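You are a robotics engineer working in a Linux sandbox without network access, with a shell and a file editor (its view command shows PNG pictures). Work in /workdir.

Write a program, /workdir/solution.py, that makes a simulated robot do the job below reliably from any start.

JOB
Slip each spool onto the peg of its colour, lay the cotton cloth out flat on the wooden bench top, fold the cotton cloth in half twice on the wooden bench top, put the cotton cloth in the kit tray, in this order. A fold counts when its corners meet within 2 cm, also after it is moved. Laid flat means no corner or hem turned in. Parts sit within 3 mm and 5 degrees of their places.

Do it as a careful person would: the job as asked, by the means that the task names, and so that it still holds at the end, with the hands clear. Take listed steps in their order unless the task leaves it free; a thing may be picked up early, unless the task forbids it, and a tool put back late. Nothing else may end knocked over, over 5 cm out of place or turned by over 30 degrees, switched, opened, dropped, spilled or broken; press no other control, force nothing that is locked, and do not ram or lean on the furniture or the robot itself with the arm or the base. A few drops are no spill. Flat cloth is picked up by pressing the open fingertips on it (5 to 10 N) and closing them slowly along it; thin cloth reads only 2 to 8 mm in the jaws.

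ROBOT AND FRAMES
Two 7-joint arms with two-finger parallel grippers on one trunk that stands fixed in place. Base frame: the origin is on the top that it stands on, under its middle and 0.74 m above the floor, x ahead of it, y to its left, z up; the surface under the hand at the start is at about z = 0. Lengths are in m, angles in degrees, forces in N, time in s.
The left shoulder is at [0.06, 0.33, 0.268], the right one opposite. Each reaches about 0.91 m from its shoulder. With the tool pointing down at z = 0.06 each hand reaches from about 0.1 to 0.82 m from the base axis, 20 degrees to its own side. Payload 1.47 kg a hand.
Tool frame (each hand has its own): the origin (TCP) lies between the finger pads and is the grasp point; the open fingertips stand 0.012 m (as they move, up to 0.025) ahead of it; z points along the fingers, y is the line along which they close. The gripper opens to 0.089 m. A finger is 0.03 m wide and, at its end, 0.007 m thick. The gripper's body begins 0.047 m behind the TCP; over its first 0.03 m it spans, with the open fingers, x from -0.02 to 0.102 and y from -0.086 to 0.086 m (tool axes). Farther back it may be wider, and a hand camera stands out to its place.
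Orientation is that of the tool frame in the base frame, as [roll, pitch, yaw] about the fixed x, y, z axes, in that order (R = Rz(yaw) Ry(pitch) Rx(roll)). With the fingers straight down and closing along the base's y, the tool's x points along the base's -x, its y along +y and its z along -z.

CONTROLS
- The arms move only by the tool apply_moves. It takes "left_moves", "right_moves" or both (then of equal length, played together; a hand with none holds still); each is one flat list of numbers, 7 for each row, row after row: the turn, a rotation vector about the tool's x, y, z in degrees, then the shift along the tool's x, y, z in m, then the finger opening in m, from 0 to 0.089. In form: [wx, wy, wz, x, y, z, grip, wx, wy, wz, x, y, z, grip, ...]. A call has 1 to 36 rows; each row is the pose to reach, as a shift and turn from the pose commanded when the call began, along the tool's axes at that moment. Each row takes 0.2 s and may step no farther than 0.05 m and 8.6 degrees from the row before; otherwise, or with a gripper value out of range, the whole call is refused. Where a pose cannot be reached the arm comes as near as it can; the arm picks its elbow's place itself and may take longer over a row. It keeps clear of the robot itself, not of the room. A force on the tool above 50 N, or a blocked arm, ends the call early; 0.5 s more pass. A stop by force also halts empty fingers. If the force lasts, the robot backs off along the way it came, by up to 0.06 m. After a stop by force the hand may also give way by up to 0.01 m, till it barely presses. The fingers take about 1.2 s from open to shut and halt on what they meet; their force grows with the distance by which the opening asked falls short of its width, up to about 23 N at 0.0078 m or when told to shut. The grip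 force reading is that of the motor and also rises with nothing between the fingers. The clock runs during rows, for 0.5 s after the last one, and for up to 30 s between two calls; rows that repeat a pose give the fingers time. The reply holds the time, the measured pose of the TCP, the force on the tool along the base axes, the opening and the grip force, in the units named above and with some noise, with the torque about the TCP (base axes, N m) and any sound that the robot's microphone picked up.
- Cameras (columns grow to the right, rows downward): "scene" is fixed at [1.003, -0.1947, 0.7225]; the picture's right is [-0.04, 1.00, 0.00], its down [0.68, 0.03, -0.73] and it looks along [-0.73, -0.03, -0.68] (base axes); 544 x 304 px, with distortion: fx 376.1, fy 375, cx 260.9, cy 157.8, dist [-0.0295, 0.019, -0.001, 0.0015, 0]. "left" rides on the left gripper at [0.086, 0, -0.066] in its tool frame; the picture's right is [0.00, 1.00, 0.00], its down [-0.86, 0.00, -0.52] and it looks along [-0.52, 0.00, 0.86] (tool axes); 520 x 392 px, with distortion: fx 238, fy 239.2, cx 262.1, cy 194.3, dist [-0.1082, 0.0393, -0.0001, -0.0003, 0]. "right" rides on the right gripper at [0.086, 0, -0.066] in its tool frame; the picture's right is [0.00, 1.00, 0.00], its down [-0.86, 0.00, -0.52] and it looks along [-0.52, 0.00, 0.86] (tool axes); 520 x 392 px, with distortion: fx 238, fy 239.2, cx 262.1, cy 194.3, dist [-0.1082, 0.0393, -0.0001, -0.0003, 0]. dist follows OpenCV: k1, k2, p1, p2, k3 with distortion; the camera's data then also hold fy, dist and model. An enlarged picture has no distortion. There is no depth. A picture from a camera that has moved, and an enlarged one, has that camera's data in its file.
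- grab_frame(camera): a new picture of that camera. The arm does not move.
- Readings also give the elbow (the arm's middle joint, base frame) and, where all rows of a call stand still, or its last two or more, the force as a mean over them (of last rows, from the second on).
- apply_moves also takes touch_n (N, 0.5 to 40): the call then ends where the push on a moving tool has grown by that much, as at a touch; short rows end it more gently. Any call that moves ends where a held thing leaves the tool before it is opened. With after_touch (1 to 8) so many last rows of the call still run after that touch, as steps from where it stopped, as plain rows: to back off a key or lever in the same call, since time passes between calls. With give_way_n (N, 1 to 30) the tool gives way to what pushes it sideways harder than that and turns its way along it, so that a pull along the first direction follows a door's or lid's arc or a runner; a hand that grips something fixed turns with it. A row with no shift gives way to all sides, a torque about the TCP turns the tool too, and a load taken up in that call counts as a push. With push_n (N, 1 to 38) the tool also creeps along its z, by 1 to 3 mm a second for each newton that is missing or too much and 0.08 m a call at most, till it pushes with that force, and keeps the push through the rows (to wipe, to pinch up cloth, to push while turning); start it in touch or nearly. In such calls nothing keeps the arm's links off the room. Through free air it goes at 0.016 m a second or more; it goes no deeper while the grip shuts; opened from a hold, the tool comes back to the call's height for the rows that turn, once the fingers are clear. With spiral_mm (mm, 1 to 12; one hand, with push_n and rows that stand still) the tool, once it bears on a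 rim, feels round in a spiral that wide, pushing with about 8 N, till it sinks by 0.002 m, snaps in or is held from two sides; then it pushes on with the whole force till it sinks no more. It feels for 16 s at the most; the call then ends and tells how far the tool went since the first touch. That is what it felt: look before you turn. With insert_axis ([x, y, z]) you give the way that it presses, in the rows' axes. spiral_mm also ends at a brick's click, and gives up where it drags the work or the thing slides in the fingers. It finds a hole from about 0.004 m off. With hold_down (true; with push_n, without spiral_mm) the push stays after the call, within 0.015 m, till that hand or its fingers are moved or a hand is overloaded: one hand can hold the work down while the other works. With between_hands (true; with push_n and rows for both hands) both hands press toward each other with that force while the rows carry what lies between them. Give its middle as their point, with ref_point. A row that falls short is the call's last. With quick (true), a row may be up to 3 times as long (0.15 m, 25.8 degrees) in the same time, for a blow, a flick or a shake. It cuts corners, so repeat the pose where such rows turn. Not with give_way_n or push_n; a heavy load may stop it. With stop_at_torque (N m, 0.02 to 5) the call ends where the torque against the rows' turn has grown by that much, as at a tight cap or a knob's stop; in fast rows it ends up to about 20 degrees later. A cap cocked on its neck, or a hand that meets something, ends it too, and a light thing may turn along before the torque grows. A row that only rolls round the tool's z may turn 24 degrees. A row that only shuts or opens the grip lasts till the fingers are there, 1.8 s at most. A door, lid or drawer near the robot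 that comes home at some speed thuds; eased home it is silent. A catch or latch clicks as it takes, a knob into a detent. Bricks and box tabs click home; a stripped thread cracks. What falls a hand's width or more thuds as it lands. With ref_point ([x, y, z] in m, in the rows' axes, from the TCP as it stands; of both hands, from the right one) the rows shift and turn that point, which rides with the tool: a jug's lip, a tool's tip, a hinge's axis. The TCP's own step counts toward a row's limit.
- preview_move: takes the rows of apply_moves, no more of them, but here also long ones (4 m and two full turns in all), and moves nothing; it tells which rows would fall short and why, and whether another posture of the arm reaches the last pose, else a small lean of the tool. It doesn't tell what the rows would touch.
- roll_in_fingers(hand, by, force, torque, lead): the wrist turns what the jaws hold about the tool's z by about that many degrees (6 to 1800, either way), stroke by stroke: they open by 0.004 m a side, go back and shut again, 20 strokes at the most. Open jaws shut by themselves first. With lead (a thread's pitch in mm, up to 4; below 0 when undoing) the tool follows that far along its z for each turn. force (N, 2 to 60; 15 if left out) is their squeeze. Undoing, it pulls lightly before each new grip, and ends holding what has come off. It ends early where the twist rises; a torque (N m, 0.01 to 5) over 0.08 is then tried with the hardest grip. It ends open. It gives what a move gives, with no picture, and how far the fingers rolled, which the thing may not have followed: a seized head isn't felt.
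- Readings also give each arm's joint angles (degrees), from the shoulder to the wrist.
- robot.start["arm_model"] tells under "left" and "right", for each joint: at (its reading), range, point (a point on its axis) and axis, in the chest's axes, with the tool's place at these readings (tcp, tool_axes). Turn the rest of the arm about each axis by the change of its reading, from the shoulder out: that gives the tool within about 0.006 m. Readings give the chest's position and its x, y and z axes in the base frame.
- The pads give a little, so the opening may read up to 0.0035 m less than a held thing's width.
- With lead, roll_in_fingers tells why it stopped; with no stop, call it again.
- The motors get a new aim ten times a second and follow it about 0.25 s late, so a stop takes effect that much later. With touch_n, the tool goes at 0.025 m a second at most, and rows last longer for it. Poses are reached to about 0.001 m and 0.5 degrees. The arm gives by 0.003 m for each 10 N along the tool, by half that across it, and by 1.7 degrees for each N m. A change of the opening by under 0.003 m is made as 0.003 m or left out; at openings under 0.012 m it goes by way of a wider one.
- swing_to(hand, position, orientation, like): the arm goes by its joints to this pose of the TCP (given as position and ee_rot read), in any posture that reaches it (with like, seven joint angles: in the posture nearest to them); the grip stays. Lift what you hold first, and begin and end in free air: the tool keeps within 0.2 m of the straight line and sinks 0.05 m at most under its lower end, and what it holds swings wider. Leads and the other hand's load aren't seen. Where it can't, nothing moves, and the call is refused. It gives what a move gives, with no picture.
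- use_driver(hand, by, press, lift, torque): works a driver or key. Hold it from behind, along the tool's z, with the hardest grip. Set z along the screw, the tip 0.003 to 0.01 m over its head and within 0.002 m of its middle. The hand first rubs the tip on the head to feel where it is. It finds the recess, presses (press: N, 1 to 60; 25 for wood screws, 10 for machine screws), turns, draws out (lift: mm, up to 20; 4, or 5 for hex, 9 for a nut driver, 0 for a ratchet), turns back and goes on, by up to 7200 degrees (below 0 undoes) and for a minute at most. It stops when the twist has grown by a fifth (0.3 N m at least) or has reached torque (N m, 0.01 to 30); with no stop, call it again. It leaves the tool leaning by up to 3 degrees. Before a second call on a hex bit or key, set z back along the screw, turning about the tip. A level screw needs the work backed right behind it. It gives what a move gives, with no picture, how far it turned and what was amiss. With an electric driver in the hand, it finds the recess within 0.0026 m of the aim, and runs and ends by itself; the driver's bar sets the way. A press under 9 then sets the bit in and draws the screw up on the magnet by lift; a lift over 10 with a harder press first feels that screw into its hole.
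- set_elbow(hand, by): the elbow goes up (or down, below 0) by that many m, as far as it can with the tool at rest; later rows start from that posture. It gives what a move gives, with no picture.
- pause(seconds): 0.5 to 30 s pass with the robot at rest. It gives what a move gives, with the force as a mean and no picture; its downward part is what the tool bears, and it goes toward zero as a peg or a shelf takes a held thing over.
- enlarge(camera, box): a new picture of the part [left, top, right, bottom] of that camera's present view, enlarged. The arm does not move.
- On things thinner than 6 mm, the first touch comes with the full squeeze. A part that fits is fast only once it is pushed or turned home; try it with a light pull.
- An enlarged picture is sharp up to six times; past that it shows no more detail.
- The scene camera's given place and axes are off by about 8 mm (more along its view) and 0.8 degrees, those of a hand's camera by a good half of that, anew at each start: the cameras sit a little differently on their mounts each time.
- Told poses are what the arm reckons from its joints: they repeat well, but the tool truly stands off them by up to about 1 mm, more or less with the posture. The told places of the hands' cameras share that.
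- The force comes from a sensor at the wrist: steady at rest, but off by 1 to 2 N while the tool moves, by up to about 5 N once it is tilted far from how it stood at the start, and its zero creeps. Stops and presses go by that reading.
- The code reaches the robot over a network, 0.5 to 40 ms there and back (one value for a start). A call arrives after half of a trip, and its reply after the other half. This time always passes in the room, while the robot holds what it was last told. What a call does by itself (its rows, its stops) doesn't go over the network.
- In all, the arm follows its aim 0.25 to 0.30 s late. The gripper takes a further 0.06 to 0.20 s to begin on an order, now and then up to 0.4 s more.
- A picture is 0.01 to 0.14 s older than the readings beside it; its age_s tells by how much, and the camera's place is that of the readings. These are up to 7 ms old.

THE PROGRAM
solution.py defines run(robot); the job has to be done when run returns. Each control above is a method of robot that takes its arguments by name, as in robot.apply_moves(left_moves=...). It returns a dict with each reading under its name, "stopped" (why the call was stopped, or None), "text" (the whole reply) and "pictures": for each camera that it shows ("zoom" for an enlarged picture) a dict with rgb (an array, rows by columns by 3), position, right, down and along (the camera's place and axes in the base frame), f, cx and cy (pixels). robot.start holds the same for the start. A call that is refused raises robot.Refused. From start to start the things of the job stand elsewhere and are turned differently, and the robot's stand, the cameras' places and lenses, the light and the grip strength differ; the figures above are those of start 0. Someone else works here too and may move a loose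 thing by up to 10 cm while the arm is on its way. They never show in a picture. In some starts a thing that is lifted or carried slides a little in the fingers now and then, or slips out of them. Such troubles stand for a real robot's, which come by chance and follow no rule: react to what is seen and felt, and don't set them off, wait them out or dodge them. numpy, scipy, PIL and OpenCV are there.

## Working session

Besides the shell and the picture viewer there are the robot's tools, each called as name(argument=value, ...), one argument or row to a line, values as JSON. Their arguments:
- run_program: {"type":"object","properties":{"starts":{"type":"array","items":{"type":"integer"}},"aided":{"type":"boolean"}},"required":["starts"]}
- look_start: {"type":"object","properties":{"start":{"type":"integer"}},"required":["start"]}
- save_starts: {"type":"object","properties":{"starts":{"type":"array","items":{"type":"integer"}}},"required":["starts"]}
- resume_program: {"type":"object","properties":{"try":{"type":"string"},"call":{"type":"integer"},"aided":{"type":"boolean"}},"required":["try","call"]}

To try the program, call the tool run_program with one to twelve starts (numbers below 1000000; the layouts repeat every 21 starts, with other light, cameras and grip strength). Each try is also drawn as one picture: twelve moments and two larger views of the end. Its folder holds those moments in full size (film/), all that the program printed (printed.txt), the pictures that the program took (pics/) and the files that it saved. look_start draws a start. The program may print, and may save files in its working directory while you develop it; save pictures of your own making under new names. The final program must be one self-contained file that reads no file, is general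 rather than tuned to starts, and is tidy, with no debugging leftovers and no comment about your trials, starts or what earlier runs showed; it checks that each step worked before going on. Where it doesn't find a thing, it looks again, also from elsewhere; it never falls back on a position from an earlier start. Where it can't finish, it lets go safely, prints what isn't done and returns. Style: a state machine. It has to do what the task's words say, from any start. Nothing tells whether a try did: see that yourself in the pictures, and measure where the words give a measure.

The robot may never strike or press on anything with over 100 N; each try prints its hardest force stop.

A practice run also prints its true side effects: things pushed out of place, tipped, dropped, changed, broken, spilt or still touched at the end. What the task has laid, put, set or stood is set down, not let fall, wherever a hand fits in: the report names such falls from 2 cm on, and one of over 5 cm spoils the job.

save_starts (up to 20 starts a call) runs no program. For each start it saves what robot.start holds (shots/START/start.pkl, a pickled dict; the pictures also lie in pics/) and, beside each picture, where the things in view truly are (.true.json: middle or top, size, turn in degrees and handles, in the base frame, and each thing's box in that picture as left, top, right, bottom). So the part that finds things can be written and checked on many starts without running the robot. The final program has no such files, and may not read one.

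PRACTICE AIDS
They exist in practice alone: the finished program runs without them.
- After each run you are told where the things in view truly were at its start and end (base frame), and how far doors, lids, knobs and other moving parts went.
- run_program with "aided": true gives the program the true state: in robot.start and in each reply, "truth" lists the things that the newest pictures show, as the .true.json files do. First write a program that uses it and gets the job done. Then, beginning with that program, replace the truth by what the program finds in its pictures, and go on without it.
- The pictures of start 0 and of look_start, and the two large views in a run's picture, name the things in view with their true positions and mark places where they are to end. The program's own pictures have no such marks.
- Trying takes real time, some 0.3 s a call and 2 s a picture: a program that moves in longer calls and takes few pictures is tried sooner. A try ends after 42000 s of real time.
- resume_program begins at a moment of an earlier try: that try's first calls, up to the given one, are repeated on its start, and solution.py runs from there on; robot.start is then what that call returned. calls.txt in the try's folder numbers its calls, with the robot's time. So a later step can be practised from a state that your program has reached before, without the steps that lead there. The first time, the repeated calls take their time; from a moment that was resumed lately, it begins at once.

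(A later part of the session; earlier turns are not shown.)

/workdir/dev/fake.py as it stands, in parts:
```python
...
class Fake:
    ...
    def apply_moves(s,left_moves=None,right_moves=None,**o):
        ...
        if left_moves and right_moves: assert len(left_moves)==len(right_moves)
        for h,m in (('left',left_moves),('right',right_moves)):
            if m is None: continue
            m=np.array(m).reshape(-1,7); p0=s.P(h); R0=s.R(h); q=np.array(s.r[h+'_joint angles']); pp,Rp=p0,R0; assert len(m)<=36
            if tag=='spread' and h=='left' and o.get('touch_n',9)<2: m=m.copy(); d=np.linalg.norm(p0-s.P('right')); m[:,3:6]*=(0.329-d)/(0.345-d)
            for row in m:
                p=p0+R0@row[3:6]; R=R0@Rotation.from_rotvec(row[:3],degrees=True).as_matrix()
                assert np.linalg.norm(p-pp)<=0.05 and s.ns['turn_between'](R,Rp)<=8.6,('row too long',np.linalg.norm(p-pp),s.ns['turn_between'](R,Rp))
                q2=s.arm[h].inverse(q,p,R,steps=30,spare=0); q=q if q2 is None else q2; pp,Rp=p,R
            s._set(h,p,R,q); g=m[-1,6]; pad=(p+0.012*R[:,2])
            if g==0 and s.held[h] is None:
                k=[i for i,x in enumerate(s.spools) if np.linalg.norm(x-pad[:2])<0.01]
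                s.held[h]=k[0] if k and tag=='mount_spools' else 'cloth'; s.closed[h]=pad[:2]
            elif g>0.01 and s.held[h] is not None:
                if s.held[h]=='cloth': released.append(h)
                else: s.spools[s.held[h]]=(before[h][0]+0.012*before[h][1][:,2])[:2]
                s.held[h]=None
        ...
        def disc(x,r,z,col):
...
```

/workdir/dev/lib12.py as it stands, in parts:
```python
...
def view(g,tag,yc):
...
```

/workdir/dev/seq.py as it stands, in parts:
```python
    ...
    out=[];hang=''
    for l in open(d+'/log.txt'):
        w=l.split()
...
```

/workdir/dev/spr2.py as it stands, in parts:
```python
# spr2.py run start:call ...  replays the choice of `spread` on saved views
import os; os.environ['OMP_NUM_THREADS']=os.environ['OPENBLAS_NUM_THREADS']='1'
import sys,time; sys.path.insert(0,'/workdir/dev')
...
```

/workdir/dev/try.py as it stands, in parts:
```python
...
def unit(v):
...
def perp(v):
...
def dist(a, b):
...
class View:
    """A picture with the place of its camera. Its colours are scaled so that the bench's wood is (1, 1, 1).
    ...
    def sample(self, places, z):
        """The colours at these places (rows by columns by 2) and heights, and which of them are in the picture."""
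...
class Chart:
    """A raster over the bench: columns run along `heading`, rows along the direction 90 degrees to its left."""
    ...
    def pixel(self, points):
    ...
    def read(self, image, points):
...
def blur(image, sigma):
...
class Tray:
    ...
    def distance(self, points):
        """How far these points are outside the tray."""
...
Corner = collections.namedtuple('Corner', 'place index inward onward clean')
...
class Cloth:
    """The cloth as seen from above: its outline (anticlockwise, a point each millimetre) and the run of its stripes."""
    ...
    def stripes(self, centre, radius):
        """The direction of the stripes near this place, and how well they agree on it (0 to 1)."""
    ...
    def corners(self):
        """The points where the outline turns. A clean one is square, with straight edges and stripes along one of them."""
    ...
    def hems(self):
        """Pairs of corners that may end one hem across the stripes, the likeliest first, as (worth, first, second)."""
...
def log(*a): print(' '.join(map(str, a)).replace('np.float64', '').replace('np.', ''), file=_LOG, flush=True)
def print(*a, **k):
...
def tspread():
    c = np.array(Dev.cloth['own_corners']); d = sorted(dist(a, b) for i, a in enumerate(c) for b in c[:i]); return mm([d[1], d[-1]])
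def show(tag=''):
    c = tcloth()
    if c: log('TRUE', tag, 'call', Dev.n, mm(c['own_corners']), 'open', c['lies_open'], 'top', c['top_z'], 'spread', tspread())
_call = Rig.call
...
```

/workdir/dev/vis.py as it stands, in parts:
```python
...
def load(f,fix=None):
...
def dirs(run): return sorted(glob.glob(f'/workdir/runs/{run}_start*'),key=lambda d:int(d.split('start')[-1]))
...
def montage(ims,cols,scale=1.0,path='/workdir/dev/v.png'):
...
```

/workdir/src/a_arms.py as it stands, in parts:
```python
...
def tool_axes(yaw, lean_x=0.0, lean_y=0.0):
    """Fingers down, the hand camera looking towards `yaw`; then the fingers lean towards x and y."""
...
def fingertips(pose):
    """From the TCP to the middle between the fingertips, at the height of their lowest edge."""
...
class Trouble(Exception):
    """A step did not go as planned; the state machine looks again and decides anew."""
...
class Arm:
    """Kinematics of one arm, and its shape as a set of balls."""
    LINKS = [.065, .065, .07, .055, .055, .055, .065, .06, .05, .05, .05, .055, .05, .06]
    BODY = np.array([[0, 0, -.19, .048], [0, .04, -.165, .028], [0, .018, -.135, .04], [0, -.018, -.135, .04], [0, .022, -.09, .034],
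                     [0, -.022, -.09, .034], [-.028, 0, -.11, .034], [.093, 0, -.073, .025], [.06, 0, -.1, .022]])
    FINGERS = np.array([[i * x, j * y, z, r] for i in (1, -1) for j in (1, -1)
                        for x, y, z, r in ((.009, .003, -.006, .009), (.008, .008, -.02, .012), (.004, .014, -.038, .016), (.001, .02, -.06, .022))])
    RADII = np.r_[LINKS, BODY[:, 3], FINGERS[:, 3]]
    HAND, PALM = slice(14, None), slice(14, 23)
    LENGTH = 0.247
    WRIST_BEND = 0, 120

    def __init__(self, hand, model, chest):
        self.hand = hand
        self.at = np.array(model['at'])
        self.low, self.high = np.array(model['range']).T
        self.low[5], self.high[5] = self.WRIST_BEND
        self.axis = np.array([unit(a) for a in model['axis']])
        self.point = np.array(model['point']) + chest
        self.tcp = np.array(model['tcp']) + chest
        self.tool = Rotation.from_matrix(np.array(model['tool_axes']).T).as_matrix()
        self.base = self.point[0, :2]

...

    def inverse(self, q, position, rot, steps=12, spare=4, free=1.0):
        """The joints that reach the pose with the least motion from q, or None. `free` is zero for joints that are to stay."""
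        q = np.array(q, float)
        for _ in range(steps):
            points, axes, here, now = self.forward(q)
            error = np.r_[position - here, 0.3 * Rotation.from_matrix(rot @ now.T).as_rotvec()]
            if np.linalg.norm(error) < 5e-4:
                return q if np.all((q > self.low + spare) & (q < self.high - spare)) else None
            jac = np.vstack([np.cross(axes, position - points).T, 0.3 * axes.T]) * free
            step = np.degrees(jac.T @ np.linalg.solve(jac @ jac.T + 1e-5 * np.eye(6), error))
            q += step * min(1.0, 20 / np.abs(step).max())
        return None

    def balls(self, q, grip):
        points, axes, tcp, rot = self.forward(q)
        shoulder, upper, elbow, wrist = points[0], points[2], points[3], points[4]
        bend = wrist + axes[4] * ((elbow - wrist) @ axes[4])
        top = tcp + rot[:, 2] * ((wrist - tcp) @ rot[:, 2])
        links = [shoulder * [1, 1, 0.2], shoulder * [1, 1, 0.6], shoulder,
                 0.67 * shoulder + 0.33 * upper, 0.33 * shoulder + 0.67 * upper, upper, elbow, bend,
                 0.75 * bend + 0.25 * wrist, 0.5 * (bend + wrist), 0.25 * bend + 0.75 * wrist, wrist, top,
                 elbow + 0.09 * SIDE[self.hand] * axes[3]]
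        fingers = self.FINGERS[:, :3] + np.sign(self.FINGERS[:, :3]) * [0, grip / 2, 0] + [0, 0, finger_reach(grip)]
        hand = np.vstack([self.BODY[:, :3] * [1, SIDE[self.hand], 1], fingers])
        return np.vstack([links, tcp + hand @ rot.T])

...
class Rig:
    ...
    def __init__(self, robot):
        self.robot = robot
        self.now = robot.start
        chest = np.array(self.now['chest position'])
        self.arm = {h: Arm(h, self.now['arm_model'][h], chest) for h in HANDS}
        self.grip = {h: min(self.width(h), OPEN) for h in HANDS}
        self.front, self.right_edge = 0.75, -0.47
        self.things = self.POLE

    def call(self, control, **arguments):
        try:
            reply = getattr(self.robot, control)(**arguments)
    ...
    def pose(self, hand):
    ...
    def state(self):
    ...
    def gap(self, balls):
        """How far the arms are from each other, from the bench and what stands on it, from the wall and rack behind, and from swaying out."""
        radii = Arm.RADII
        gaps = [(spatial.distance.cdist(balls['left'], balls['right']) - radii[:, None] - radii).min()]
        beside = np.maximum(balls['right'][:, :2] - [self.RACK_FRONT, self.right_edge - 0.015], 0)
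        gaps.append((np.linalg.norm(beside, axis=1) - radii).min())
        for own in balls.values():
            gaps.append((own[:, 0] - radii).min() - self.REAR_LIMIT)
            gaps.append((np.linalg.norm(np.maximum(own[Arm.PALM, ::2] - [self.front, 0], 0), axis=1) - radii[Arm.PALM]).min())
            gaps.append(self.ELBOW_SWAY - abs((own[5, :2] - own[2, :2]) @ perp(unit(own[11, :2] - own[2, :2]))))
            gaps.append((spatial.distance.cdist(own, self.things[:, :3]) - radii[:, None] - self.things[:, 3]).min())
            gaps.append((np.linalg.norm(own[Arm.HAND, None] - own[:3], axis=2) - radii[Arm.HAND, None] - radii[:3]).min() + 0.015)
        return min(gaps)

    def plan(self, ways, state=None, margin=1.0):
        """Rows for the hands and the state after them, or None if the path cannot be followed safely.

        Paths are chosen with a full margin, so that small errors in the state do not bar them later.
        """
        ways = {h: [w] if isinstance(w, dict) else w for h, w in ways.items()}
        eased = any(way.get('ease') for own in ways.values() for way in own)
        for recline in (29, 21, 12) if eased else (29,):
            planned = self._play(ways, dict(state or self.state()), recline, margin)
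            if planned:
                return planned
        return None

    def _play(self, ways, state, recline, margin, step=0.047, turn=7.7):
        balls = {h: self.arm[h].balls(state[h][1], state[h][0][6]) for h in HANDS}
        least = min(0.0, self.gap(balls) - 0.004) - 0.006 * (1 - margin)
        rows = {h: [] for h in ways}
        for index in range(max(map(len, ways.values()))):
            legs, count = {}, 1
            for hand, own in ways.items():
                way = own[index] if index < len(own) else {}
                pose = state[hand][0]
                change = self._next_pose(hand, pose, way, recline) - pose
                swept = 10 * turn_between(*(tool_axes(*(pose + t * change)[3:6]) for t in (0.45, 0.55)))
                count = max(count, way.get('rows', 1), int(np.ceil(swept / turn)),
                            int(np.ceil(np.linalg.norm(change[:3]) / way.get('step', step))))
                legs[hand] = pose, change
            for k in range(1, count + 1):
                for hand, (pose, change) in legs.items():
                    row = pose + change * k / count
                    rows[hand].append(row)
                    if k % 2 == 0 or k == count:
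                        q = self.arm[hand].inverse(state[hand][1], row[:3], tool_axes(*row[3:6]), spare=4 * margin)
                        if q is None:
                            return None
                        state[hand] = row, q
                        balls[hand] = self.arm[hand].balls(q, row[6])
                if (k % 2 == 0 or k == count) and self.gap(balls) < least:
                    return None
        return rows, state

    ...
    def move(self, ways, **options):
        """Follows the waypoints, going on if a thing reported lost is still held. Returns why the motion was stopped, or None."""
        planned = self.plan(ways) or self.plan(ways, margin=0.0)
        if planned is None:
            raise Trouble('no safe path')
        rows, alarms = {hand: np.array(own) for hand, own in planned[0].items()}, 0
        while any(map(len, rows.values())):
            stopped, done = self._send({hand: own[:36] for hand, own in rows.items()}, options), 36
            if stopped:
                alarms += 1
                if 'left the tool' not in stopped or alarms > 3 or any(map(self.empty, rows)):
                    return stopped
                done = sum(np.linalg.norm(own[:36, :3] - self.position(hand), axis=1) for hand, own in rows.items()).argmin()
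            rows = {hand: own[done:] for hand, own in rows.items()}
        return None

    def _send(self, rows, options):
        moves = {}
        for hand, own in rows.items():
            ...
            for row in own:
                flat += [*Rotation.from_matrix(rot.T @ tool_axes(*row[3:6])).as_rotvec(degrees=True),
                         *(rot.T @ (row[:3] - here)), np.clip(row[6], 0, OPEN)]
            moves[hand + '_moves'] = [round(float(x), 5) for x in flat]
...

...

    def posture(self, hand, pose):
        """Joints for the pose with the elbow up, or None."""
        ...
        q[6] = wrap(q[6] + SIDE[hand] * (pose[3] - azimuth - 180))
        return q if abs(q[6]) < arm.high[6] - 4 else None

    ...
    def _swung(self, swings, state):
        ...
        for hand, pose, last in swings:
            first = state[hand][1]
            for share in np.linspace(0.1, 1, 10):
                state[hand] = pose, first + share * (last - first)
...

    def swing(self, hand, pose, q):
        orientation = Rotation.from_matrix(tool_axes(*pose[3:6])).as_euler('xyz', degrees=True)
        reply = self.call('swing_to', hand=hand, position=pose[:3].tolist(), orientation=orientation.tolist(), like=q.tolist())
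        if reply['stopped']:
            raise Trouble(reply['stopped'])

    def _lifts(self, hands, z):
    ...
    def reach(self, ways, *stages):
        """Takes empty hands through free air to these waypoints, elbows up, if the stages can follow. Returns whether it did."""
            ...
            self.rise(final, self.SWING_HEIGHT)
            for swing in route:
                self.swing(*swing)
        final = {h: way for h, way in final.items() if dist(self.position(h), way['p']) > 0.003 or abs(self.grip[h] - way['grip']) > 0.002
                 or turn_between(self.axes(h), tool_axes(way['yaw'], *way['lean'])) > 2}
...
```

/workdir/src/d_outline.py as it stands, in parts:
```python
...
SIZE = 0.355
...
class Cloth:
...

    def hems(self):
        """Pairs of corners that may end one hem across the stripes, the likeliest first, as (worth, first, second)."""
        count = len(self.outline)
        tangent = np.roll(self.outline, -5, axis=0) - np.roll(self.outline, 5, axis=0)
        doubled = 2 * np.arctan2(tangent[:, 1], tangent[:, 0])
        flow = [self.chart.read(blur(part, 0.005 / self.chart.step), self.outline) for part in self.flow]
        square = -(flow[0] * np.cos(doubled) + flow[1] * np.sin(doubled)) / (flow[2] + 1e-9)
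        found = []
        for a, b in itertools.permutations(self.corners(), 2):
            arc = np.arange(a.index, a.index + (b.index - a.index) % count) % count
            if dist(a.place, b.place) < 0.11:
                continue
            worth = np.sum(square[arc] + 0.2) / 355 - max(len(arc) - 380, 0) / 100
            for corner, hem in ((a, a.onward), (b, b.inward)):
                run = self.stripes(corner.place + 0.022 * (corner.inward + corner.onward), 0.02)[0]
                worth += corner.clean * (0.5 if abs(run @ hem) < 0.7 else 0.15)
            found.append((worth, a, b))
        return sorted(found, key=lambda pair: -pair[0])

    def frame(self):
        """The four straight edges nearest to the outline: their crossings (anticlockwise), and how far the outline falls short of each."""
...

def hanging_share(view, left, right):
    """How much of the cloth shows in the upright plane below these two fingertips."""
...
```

View /workdir/dev/v.png

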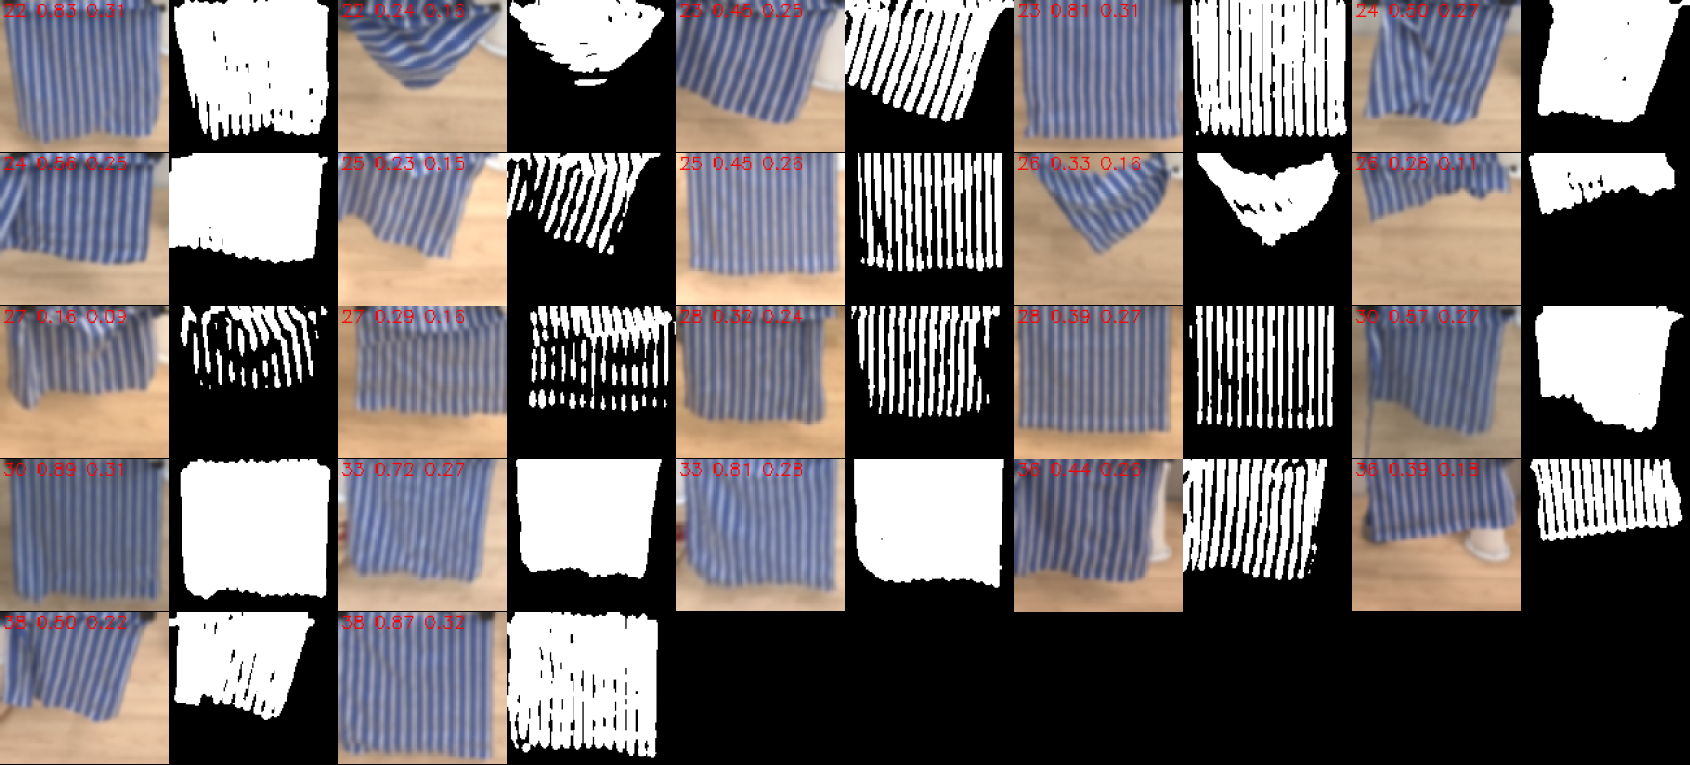

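```bash
cd /workdir/dev; cat > hemdata.py <<'E'
import os; os.environ['OMP_NUM_THREADS']=os.environ['OPENBLAS_NUM_THREADS']='1'
from vis import *
import re
out=[]
for run in sys.argv[1:]:
  for d in dirs(run):
    lines=open(d+'/log.txt').read().split('\n')
    fs=sorted(glob.glob(d+'/k*_inspect0_right.pkl')+glob.glob(d+'/k*_inspect_right.pkl')+glob.glob(d+'/k*_spread_right.pkl'))
    for f in fs:
        try:
            v=load(f); c=[t for t in v.truth if 'own_corners' in t][0]; C=np.array(c['own_corners'])
            if C[:,2].min()<-0.05 and C[:,2].max()<-0.05: continue
            cloth=Cloth(v,np.array(c['centre'][:2]),0.33)
        except Exception as e: continue
        if cloth.cut.mean()>0.1: continue
        keep=copy.copy(cloth); keep.view=None; keep.chart=copy.copy(cloth.chart); keep.chart.points=None
        count=len(cloth.outline); tangent=np.roll(cloth.outline,-5,axis=0)-np.roll(cloth.outline,5,axis=0); doubled=2*np.arctan2(tangent[:,1],tangent[:,0])
        flow=[cloth.chart.read(blur(part,0.005/cloth.chart.step),cloth.outline) for part in cloth.flow]
        square=-(flow[0]*np.cos(doubled)+flow[1]*np.sin(doubled))/(flow[2]+1e-9)
        cs=cloth.corners(); runs=[cloth.stripes(k.place+0.022*(k.inward+k.onward),0.02) for k in cs]
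        out.append(dict(name=f.split('runs/')[1].replace('_start',':').replace('/k',':')[:10].rstrip('_i'),f=f,C=C,open=c['lies_open'],outline=cloth.outline,square=square,corners=[tuple(k) for k in cs],runs=runs,area=cloth.area))
print(len(out)); pickle.dump(out,open('/tmp/hems.pkl','wb'))
E
time python3 hemdata.py 027 034
```

```text
375
real	1m34.305s
user	1m29.931s
sys	0m6.554s
```

```bash
cd /workdir/dev; cat > hemfit.py <<'E'
from vis import *
D=pickle.load(open('/tmp/hems.pkl','rb'))
def pairs(d):
    cs=[Corner(*k) for k in d['corners']]; n=len(d['outline']); C=d['C']; rows=[]
    for (i,a),(j,b) in itertools.permutations(enumerate(cs),2):
        span=dist(a.place,b.place)
        if span<0.17: continue
        arc=np.arange(a.index,a.index+(b.index-a.index)%n)%n; L=len(arc); sq=d['square'][arc]
        if L>0.6*n: continue
        ta,tb=[np.linalg.norm(C[:,:2]-k.place,axis=1) for k in (a,b)]; ia,ib=ta.argmin(),tb.argmin(); oka,okb=ta.min()<0.022,tb.min()<0.022
        val=1.0 if oka and okb and (ia-ib)%2 else 0.4 if oka and okb else 0.5 if oka or okb else 0.15
        way=unit(b.place-a.place); bulge=np.abs((d['outline'][arc]-a.place)@perp(way)).max()
        ra,rb=d['runs'][i][0],d['runs'][j][0]; pa,pb=abs(ra@a.onward)<0.7,abs(rb@b.inward)<0.7
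        s=sq.sum()/355
        f=dict(clean=a.clean+b.clean,both=a.clean*b.clean,across=max(s,0),along=max(-s,0),over=max(L-380,0)/100,short=max(340-L,0)/100,full=np.exp(-((span-0.35)/0.025)**2)*min(a.clean,b.clean)**.5,
               fullarc=np.exp(-((L-350)/30)**2),bulge=bulge/0.05,agree=(pa==pb)*a.clean*b.clean,span=span/0.355,wide=max(span-0.37,0)/0.05)
        rows.append((val,f,a,b))
    return rows
P=[(d,pairs(d)) for d in D if d['open']<0.97]; P=[p for p in P if p[1]]
def evaluate(score,name,show=False):
    got=best=0; hit=tot=0
    for d,rows in P:
        r=max(rows,key=lambda r:score(r[1])); m=max(x[0] for x in rows); got+=r[0]; best+=m; tot+=m==1; hit+=r[0]==1
        if show and m==1 and r[0]<1: print(d['name'],d['open'],round(score(r[1]),2),{k:round(float(x),2) for k,x in r[1].items()},'| true',round(score(max([x for x in rows if x[0]==1],key=lambda r:score(r[1]))[1]),2))
    print(name,'mean',round(got/len(P),3),'of',round(best/len(P),3),'true pairs',hit,'/',tot,'of',len(P))
if __name__=='__main__':
    def fit(keys):
        def loss(w):
            t=0
            for X,y in XY:
                z=X@w*4; p=np.exp(z-z.max()); p/=p.sum(); t-=p@y
            return t/len(XY)+0.002*w@w
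        XY=[(np.array([[r[1][k] for k in keys] for r in rows]),np.array([r[0] for r in rows])) for d,rows in P]
        w=optimize.minimize(loss,np.zeros(len(keys))).x; print(dict(zip(keys,w.round(2)))); evaluate(lambda f:sum(a*f[k] for a,k in zip(w,keys)),'fit')
    evaluate(lambda f:f['across']-f['along']+0.5*f['clean']-f['over'],'old')
    allk=list(P[0][1][0][1]); fit(allk)
    fit(['clean','across','along','over','full']); fit(['clean','across','along','over','fullarc']); fit(['clean','across','along','over','short','full']);fit(['clean','across','along','over','span'])
E
python3 hemfit.py
```

```text
old mean 0.746 of 0.869 true pairs 191 / 254 of 339
{'clean': np.float64(1.21), 'both': np.float64(-0.24), 'across': np.float64(1.49), 'along': np.float64(0.99), 'over': np.float64(-0.26), 'short': np.float64(-0.3), 'full': np.float64(0.29), 'fullarc': np.float64(0.86), 'bulge': np.float64(-0.45), 'agree': np.float64(-0.19), 'span': np.float64(0.09), 'wide': np.float64(-0.22)}
fit mean 0.756 of 0.869 true pairs 198 / 254 of 339
{'clean': np.float64(1.19), 'across': np.float64(1.54), 'along': np.float64(1.27), 'over': np.float64(-0.82), 'full': np.float64(0.7)}
fit mean 0.752 of 0.869 true pairs 191 / 254 of 339
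{'clean': np.float64(1.17), 'across': np.float64(1.51), 'along': np.float64(1.03), 'over': np.float64(-0.47), 'fullarc': np.float64(0.91)}
fit mean 0.751 of 0.869 true pairs 194 / 254 of 339
{'clean': np.float64(1.13), 'across': np.float64(1.57), 'along': np.float64(1.19), 'over': np.float64(-0.97), 'short': np.float64(-0.67), 'full': np.float64(0.52)}
fit mean 0.755 of 0.869 true pairs 193 / 254 of 339
{'clean': np.float64(1.27), 'across': np.float64(1.67), 'along': np.float64(1.2), 'over': np.float64(-0.89), 'span': np.float64(0.79)}
fit mean 0.755 of 0.869 true pairs 192 / 254 of 339
```

```bash
cd /workdir/dev; cat > hemshow.py <<'E'
from hemfit import *
score=lambda f:f['clean']+1.3*f['across']+f['along']-0.6*f['over']+0.6*f['fullarc']-0.3*f['bulge']
evaluate(score,'new')
bad=[]
for d,rows in P:
    r=max(rows,key=lambda r:score(r[1])); m=max(rows,key=lambda x:(x[0],score(x[1])))
    if m[0]==1 and r[0]<1 and d['C'][:,2].min()>-0.003: bad.append((d,r,m))
print(len(bad)); ims=[]
for d,r,m in bad[::2][:24]:
    v=load(d['f']); C=d['C']; mid=(d['outline'].min(0)+d['outline'].max(0))/2; ch=Chart(mid,0.24,0.24/150,-90); im=show(v.sample(ch.points,0.003)[0])[::-1].copy()
    px=lambda p:(int(ch.pixel(p[:2])[0]),int(im.shape[0]-1-ch.pixel(p[:2])[1]))
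    for x,col in ((m,(0,200,0)),(r,(255,0,0))): cv2.line(im,px(x[2].place),px(x[3].place),col,2)
    for p in C: cv2.circle(im,px(p),3,(255,255,0),-1)
    for k in d['corners']: cv2.putText(im,f'{k[4]:.1f}',px(k[0]),0,0.35,(0,0,0),1)
    cv2.putText(im,f"{d['name']} {d['open']} {score(r[1]):.1f}/{score(m[1]):.1f}",(2,12),0,0.45,(0,0,0),1); ims.append(im)
montage(ims,6,1.0)
E
python3 hemshow.py
```

```text
new mean 0.748 of 0.869 true pairs 193 / 254 of 339
53
```

View /workdir/dev/v.png

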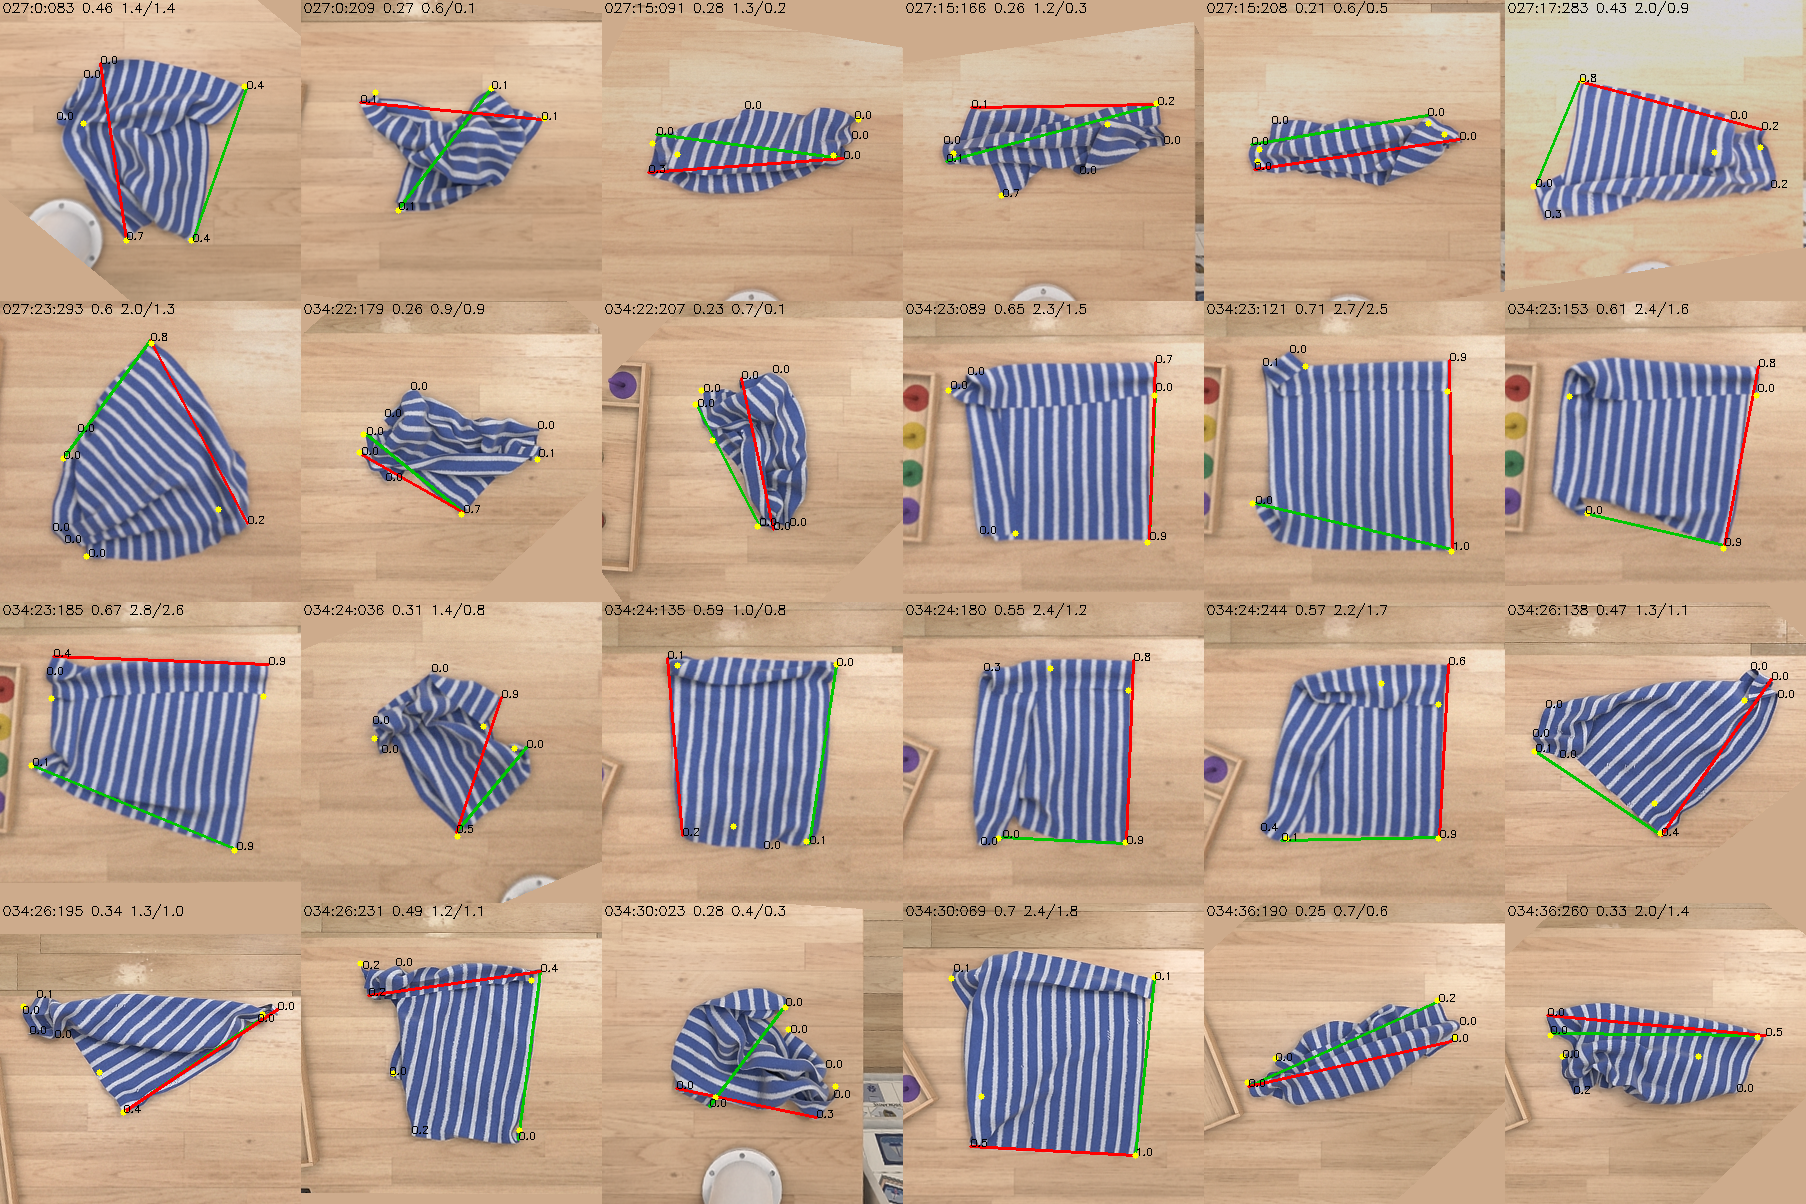

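```bash
cd /workdir; for s in 22 23 30 33 38; do echo == $s; grep -E '^(SEEN|TRUE) inspect[12]|^CLAMP|^FRONT' runs/034_start$s/log.txt | cut -c1-210; done; grep -E '^(SEEN|TRUE) inspect[12]|^CLAMP|^FRONT' runs/033*/log.txt | cut -c1-210
```

```text
== 22
FRONT 0.619
SEEN inspect1 area 0.495 cut 0 ('corners', [[610, -147], [606, 29], [252, 27], [253, -147]], 'sides', [357, 176, 354, 174], 'gaps', [2, 2, 1, 2]) -> bring_out
TRUE inspect1 call 72 [[251, -145, 1], [257, -143, 9], [611, -145, 2], [608, -140, 1]] open 0.51 top 0.009 spread [10, 360]
SEEN inspect1 area 0.486 cut 0 ('corners', [[642, -147], [633, 29], [286, 29], [287, -144]], 'sides', [355, 176, 347, 173], 'gaps', [3, 1, 0, 2]) -> bring_out
TRUE inspect1 call 79 [[285, -144, 1], [292, -141, 9], [645, -145, -4], [642, -140, -6]] open 0.53 top 0.009 spread [11, 360]
SEEN inspect1 area 0.482 cut 0 ('corners', [[642, -147], [634, 29], [291, 33], [291, -141]], 'sides', [350, 176, 343, 174], 'gaps', [3, 2, 1, 1]) -> bring_out
TRUE inspect1 call 86 [[290, -141, 1], [296, -139, 9], [646, -145, -7], [642, -141, -7]] open 0.52 top 0.009 spread [10, 356]
SEEN inspect1 area 0.478 cut 0 ('corners', [[642, -147], [634, 29], [294, 35], [294, -138]], 'sides', [348, 176, 340, 174], 'gaps', [3, 1, 1, 1]) -> haul
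TRUE inspect1 call 93 [[292, -138, 1], [298, -136, 9], [647, -146, -9], [644, -141, -9]] open 0.51 top 0.009 spread [10, 355]
== 23
FRONT 0.6197
SEEN inspect1 area 0.495 cut 0 ('corners', [[610, -150], [606, 28], [256, 26], [254, -150]], 'sides', [356, 178, 351, 176], 'gaps', [5, 1, 1, 2]) -> bring_out
TRUE inspect1 call 267 [[252, -146, 1], [251, -146, 5], [606, -146, 2], [607, -144, 2]] open 0.49 top 0.008 spread [4, 356]
SEEN inspect1 area 0.491 cut 0 ('corners', [[644, -148], [638, 29], [288, 25], [290, -149]], 'sides', [354, 177, 350, 174], 'gaps', [3, 1, 0, 1]) -> fold_twice
TRUE inspect1 call 274 [[287, -146, 1], [286, -146, 5], [641, -146, -2], [642, -144, -3]] open 0.51 top 0.006 spread [4, 356]
CLAMP (True, {'right': [644, -148], 'left': [638, 29]}, [(0.002, 27.9), (0.002, 28.0)])
SEEN inspect2 area 0.248 cut 0 ('corners', [[465, -147], [462, 33], [287, 26], [290, -151]], 'sides', [175, 180, 176, 177], 'gaps', [1, 2, 0, 3]) -> turn_round
TRUE inspect2 call 288 [[288, -146, 1], [286, -147, 2], [294, -149, 2], [294, -145, 3]] open 0.27 top 0.015 spread [4, 8]
SEEN inspect2 area 0.244 cut 0 ('corners', [[629, -175], [657, 0], [493, 37], [455, -138]], 'sides', [178, 177, 168, 178], 'gaps', [3, 6, 2, 2]) -> bring_out
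TRUE inspect2 call 297 [[652, -4, -25], [660, -3, -15], [653, 0, -9], [651, 0, -4]] open 0.26 top 0.016 spread [10, 21]
SEEN inspect2 area 0.247 cut 0 ('corners', [[639, -165], [645, 12], [471, 19], [464, -160]], 'sides', [176, 177, 174, 179], 'gaps', [1, 3, 2, 2]) -> stow
TRUE inspect2 call 304 [[643, 10, -8], [647, 10, 1], [638, 13, 2], [634, 12, 3]] open 0.26 top 0.016 spread [10, 14]
== 30
FRONT 0.6188
SEEN inspect1 area 0.496 cut 0 ('corners', [[610, -148], [608, 29], [254, 26], [252, -147]], 'sides', [358, 177, 354, 174], 'gaps', [4, 2, 2, 3]) -> bring_out
TRUE inspect1 call 175 [[252, -145, 1], [261, -144, 8], [612, -145, 1], [609, -143, 1]] open 0.51 top 0.009 spread [11, 360]
SEEN inspect1 area 0.494 cut 0 ('corners', [[641, -147], [638, 30], [284, 25], [284, -147]], 'sides', [357, 177, 354, 172], 'gaps', [3, 3, 2, 3]) -> fold_twice
TRUE inspect1 call 182 [[284, -146, 1], [293, -145, 8], [644, -145, -1], [641, -143, -2]] open 0.51 top 0.008 spread [11, 360]
CLAMP (True, {'right': [641, -147], 'left': [638, 30]}, [(0.0019, 28.4), (0.0019, 27.8)])
SEEN inspect2 area 0.247 cut 0 ('corners', [[458, -148], [457, 30], [280, 26], [284, -148]], 'sides', [175, 179, 177, 174], 'gaps', [1, 2, 1, 2]) -> turn_round
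TRUE inspect2 call 196 [[283, -146, 1], [290, -146, 6], [287, -144, 7], [288, -145, 7]] open 0.26 top 0.015 spread [2, 9]
SEEN inspect2 area 0.239 cut 0 ('corners', [[626, -178], [651, -5], [496, 40], [452, -133]], 'sides', [180, 175, 162, 178], 'gaps', [5, 3, 3, 1]) -> bring_out
TRUE inspect2 call 205 [[652, -7, -30], [657, -8, -15], [661, -8, -12], [655, -5, -6]] open 0.26 top 0.018 spread [9, 24]
SEEN inspect2 area 0.24 cut 0 ('corners', [[640, -164], [643, 11], [475, 23], [466, -156]], 'sides', [174, 175, 168, 179], 'gaps', [2, 2, 2, 2]) -> stow
TRUE inspect2 call 212 [[643, 10, -18], [647, 9, -2], [649, 8, -2], [641, 11, 2]] open 0.25 top 0.018 spread [7, 20]
== 33
FRONT 0.6192
SEEN inspect1 area 0.49 cut 0 ('corners', [[606, -148], [604, 28], [257, 32], [250, -143]], 'sides', [357, 176, 346, 175], 'gaps', [6, 1, 1, 4]) -> bring_out
TRUE inspect1 call 130 [[610, -145, 1], [606, -146, 1], [250, -147, 1], [290, -111, 1]] open 0.5 top 0.008 spread [54, 360]
SEEN inspect1 area 0.486 cut 0 ('corners', [[638, -145], [639, 31], [288, 27], [289, -147]], 'sides', [349, 176, 350, 174], 'gaps', [4, 4, 2, 2]) -> fold_twice
TRUE inspect1 call 137 [[643, -144, -12], [641, -144, -8], [289, -153, 1], [327, -115, 1]] open 0.5 top 0.005 spread [54, 354]
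CLAMP (True, {'right': [638, -145], 'left': [639, 31]}, [(0.0088, 28.0), (0.0024, 27.9)])
SEEN inspect2 area 0.245 cut 0 ('corners', [[459, -154], [463, 23], [287, 26], [283, -147]], 'sides', [176, 177, 176, 173], 'gaps', [1, 2, 1, 2]) -> turn_round
TRUE inspect2 call 151 [[283, -143, 6], [284, -144, 5], [282, -152, 1], [321, -115, 1]] open 0.27 top 0.018 spread [9, 54]
SEEN inspect2 area 0.242 cut 0 ('corners', [[616, -163], [660, 8], [496, 55], [447, -114]], 'sides', [176, 177, 171, 176], 'gaps', [2, 10, 2, 1]) -> bring_out
TRUE inspect2 call 160 [[656, 4, -9], [659, -4, -10], [657, 3, -23], [619, -22, 3]] open 0.27 top 0.016 spread [14, 52]
SEEN inspect2 area 0.245 cut 0 ('corners', [[639, -149], [645, 29], [471, 34], [465, -143]], 'sides', [174, 177, 174, 177], 'gaps', [2, 5, 2, 1]) -> stow
TRUE inspect2 call 168 [[642, 24, 4], [646, 17, 3], [645, 24, -12], [609, -11, 1]] open 0.25 top 0.013 spread [16, 52]
== 38
FRONT 0.6195
SEEN inspect1 area 0.505 cut 0 ('corners', [[611, -148], [609, 30], [253, 31], [251, -147]], 'sides', [360, 178, 356, 178], 'gaps', [5, 1, 2, 3]) -> bring_out
TRUE inspect1 call 287 [[612, -145, 1], [610, -143, 2], [253, -147, 1], [256, -146, 1]] open 0.53 top 0.006 spread [3, 359]
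SEEN inspect1 area 0.492 cut 0 ('corners', [[634, -147], [638, 30], [285, 30], [286, -147]], 'sides', [349, 177, 352, 177], 'gaps', [5, 3, 2, 2]) -> bring_out
TRUE inspect1 call 294 [[640, -144, -13], [640, -142, -9], [287, -147, 1], [290, -146, 1]] open 0.52 top 0.005 spread [4, 353]
SEEN inspect1 area 0.485 cut 0 ('corners', [[634, -145], [638, 32], [290, 30], [292, -148]], 'sides', [342, 177, 348, 178], 'gaps', [3, 4, 2, 2]) -> bring_out
TRUE inspect1 call 301 [[643, -142, -17], [642, -140, -15], [293, -148, 1], [296, -147, 1]] open 0.52 top 0.007 spread [3, 351]
SEEN inspect1 area 0.476 cut 0 ('corners', [[632, -144], [637, 33], [295, 30], [297, -148]], 'sides', [335, 177, 342, 178], 'gaps', [3, 4, 2, 2]) -> haul
TRUE inspect1 call 308 [[642, -141, -24], [642, -139, -22], [299, -148, 1], [302, -147, 1]] open 0.5 top 0.006 spread [3, 344]
FRONT 0.619
SEEN inspect1 area 0.495 cut 0 ('corners', [[609, -147], [601, 31], [254, 27], [249, -148]], 'sides', [360, 178, 346, 176], 'gaps', [4, 1, 2, 6]) -> bring_out
TRUE inspect1 call 28 [[251, -145, 1], [256, -145, 2], [612, -144, 2], [606, -140, 1]] open 0.5 top 0.008 spread [7, 361]
SEEN inspect1 area 0.491 cut 0 ('corners', [[640, -145], [635, 33], [287, 30], [286, -144]], 'sides', [354, 178, 349, 174], 'gaps', [2, 3, 0, 4]) -> fold_twice
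TRUE inspect1 call 35 [[288, -144, 1], [293, -143, 2], [646, -145, -8], [641, -141, -6]] open 0.52 top 0.008 spread [7, 358]
CLAMP (True, {'right': [640, -145], 'left': [635, 33]}, [(0.0019, 27.3), (0.0019, 27.9)])
SEEN inspect2 area 0.252 cut 0 ('corners', [[460, -146], [460, 34], [280, 32], [283, -143]], 'sides', [177, 180, 181, 175], 'gaps', [2, 2, 3, 1]) -> turn_round
TRUE inspect2 call 49 [[287, -144, 1], [290, -143, 2], [280, -142, 3], [285, -140, 4]] open 0.27 top 0.017 spread [5, 10]
SEEN inspect2 area 0.252 cut 0 ('corners', [[616, -166], [653, 6], [480, 49], [441, -125]], 'sides', [180, 175, 178, 179], 'gaps', [2, 2, 3, 2]) -> bring_out
TRUE inspect2 call 58 [[650, 6, -9], [649, 6, -2], [659, 4, -3], [651, 6, 0]] open 0.26 top 0.017 spread [7, 11]
SEEN inspect2 area 0.252 cut 0 ('corners', [[642, -153], [642, 22], [463, 28], [463, -152]], 'sides', [179, 174, 179, 180], 'gaps', [2, 1, 4, 1]) -> stow
TRUE inspect2 call 65 [[640, 23, -4], [638, 22, 1], [648, 21, 1], [640, 22, 3]] open 0.26 top 0.016 spread [5, 10]
CLAMP (True, {'right': [642, -153], 'left': [642, 22]}, [(0.0033, 27.5), (0.0033, 27.5)])
SEEN inspect2 area 0.253 cut 0 ('corners', [[391, 209], [459, 380], [289, 438], [231, 268]], 'sides', [170, 184, 181, 180], 'gaps', [0, 3, 4, 4]) -> finish
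TRUE inspect2 call 82 [[296, 430, 10], [299, 431, 8], [291, 435, 7], [295, 436, 7]] open 0.26 top 0.023 spread [4, 9]
```

```bash
cd /workdir; cp -r src /tmp/src_034; python3 - <<'E'
import re
def sub(path,old,new,count=1):
    s=open(path).read(); assert s.count(old)>=1,(path,old); 
    assert count!=1 or s.count(old)==1,(path,old,s.count(old))
    open(path,'w').write(s.replace(old,new))
A='src/a_arms.py'
sub(A,"WRIST_BEND = 0, 120","WRIST_BEND = -8, 124")
sub(A,"        self.low[5], self.high[5] = self.WRIST_BEND\n","")
sub(A,"def inverse(self, q, position, rot, steps=12, spare=4, free=1.0):","def inverse(self, q, position, rot, steps=12, free=1.0):")
sub(A,"return q if np.all((q > self.low + spare) & (q < self.high - spare)) else None","return q")
sub(A,"""    def balls(self, q, grip):""",'''    def excess(self, q, margin=True):
        """How far each joint is outside its range; with a margin, outside the range in which it moves easily."""
        low, high = self.low + 4 * margin, self.high - 4 * margin
        if margin:
            low[5], high[5] = self.WRIST_BEND
        return np.maximum(low - q, q - high)

    def balls(self, q, grip):''')
sub(A,"""        self.things = self.POLE

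""","""        self.things = self.POLE
        self.barred = []

""")
sub(A,"""        gaps = [(spatial.distance.cdist(balls['left'], balls['right']) - radii[:, None] - radii).min()]
""","""        apart = spatial.distance.cdist(balls['left'], balls['right']) - radii[:, None] - radii - 0.012
        apart[Arm.HAND, Arm.HAND] += 0.012
        gaps = [apart.min()]
""")
sub(A,"def plan(self, ways, state=None, margin=1.0):","def plan(self, ways, state=None, margin=True):")
sub(A,"Paths are chosen with a full margin, so","Paths are chosen with a margin, so")
sub(A,"""        least = min(0.0, self.gap(balls) - 0.004) - 0.006 * (1 - margin)
""","""        least = min(0.0, self.gap(balls) - 0.004) - (0 if margin else 0.008)
        slack = {h: np.maximum(self.arm[h].excess(state[h][1], margin) + 2, 0) for h in ways}
""")
sub(A,"""tool_axes(*row[3:6]), spare=4 * margin)
                        if q is None:""","""tool_axes(*row[3:6]))
                        if q is None or np.any(self.arm[hand].excess(q, margin) > slack[hand]):""")
sub(A,"self.plan(ways, margin=0.0)","self.plan(ways, margin=False)")
sub(A,'''    def posture(self, hand, pose):''','''    def open(self, hands, grip):
        self._send({hand: np.array([[*self.pose(hand)[:6], grip]] * 2) for hand in hands}, {})

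    def posture(self, hand, pose):''')
sub(A,"return q if abs(q[6]) < arm.high[6] - 4 else None","return q if np.all(arm.excess(q) < 0) else None")
sub(A,"""            first = state[hand][1]
            for share""","""            if any(hand == other and np.abs(last - q).max() < 4 for other, q in self.barred):
                return None
            first = state[hand][1]
            for share""")
sub(A,"""        orientation = Rotation.from_matrix(tool_axes(*pose[3:6])).as_euler('xyz', degrees=True)
        reply = self.call('swing_to', hand=hand, position=pose[:3].tolist(), orientation=orientation.tolist(), like=q.tolist())
        if reply['stopped']:
            raise Trouble(reply['stopped'])
""","""        \"\"\"Returns whether the robot found a way there; where it did not, it is not asked again.\"\"\"
        orientation = Rotation.from_matrix(tool_axes(*pose[3:6])).as_euler('xyz', degrees=True)
        try:
            reply = self.call('swing_to', hand=hand, position=pose[:3].tolist(), orientation=orientation.tolist(), like=q.tolist())
        except Trouble:
            self.barred.append((hand, q))
            return False
        if reply['stopped']:
            raise Trouble(reply['stopped'])
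        return True
""")
sub(A,"""            for swing in route:
                self.swing(*swing)
""","""            if not all(self.swing(*swing) for swing in route):
                return self.reach(ways, *stages)
""")
D='src/d_outline.py'
s=open(D).read()
i=s.index("    def hems(self):"); j=s.index("    def frame(self):")
s=s[:i]+'''    def hems(self):
        """Pairs of corners that may end one hem, as (worth, first, second). Stripes meet a hem squarely or run along it."""
        count = len(self.outline)
        tangent = np.roll(self.outline, -5, axis=0) - np.roll(self.outline, 5, axis=0)
        doubled = 2 * np.arctan2(tangent[:, 1], tangent[:, 0])
        flow = [self.chart.read(blur(part, 0.005 / self.chart.step), self.outline) for part in self.flow]
        square = -(flow[0] * np.cos(doubled) + flow[1] * np.sin(doubled)) / (flow[2] + 1e-9)
        found, whole = [], SIZE * 1000
        for a, b in itertools.permutations(self.corners(), 2):
            arc = np.arange(a.index, a.index + (b.index - a.index) % count) % count
            if dist(a.place, b.place) > 0.11:
                across = np.sum(square[arc]) / whole
                length = 0.6 * np.exp(-((len(arc) - whole) / 30) ** 2) - 0.6 * max(len(arc) - 380, 0) / 100
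                found.append((a.clean + b.clean + max(1.3 * across, -across) + length, a, b))
        return found

'''+s[j:]
i=s.index("def hanging_share(")
s=s[:i]+'''def hanging_depth(view, left, right):
    """How far down the cloth hangs between these two fingertips."""
    places, step = np.linspace(left[:2], right[:2], 100), 0.003
    heights = np.arange(left[2], 0.0, -step)
    red, green, blue = np.moveaxis(blur(view.sample(np.broadcast_to(places, (len(heights), *places.shape)), heights[:, None])[0] * view.wood, 1), -1, 0)
    dyed = cv2.morphologyEx(((blue > 1.12 * red) & (blue > 1.06 * green)).astype(np.uint8), cv2.MORPH_CLOSE, disc(7))
    return step * np.median(dyed.sum(0))
'''
open(D,'w').write(s)
E
sed -i 's/steps=30,spare=0)/steps=30)/; s/ns\[.hanging_share.\]=lambda \*a:0.95/ns["hanging_depth"]=lambda *a:0.3/' dev/fake.py
cd dev; cat > hang2.py <<'E'
from vis import *
for d in dirs('034'):
    o=[]
    for f in sorted(glob.glob(d+'/k*_hang_scene.pkl')):
        x=pickle.load(open(f,'rb')); left,right=x['tips']; v=View(x['pic'],np.eye(3),x['wood']); c=[t for t in x['truth'] if 'own_corners' in t]
        o.append(f"{hanging_depth(v,left,right):.2f}"+(f"({left[2]-np.array(c[0]['own_corners'])[:,2].min():.2f})" if c else ''))
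    print(d[-2:],*o)
E
python3 hang2.py
```

```text
22 0.31(0.32) 0.17(0.26) 0.15(0.24)
23 0.25(0.28) 0.29(0.29) 0.32(0.30) 0.29(0.29) 0.30(0.30) 0.28(0.30) 0.32(0.30)
24 0.26(0.28) 0.30(0.28) 0.29(0.29) 0.32(0.30) 0.28(0.28) 0.31(0.30) 0.24(0.25)
25 0.19(0.28) 0.26(0.30) 0.28(0.30) 0.27(0.30) 0.27(0.30) 0.27(0.30) 0.27(0.30) 0.27(0.30) 0.27(0.30) 0.27(0.30) 0.27(0.30) 0.27(0.30)
26 0.13(0.25) 0.11(0.22) 0.07(0.17) 0.26(0.28) 0.23(0.23) 0.10(0.17)
27 0.19(0.23) 0.23(0.28) 0.30(0.30) 0.30(0.30) 0.24(0.25)
28 0.26(0.28) 0.26(0.30) 0.27(0.30) 0.28(0.30) 0.28(0.30) 0.28(0.30) 0.28(0.30)
30 0.25(0.29) 0.30(0.29) 0.32(0.30)
31
33 0.26(0.30) 0.28(0.30)
36 0.26(0.28) 0.31(0.30) 0.17(0.26) 0.25(0.28) 0.25(0.25) 0.11(0.22) 0.26(0.26) 0.17(0.19)
38 0.22(0.24) 0.32(0.30) 0.33(0.30) 0.29(0.30) 0.30(0.30) 0.31(0.30) 0.32(0.31)
```

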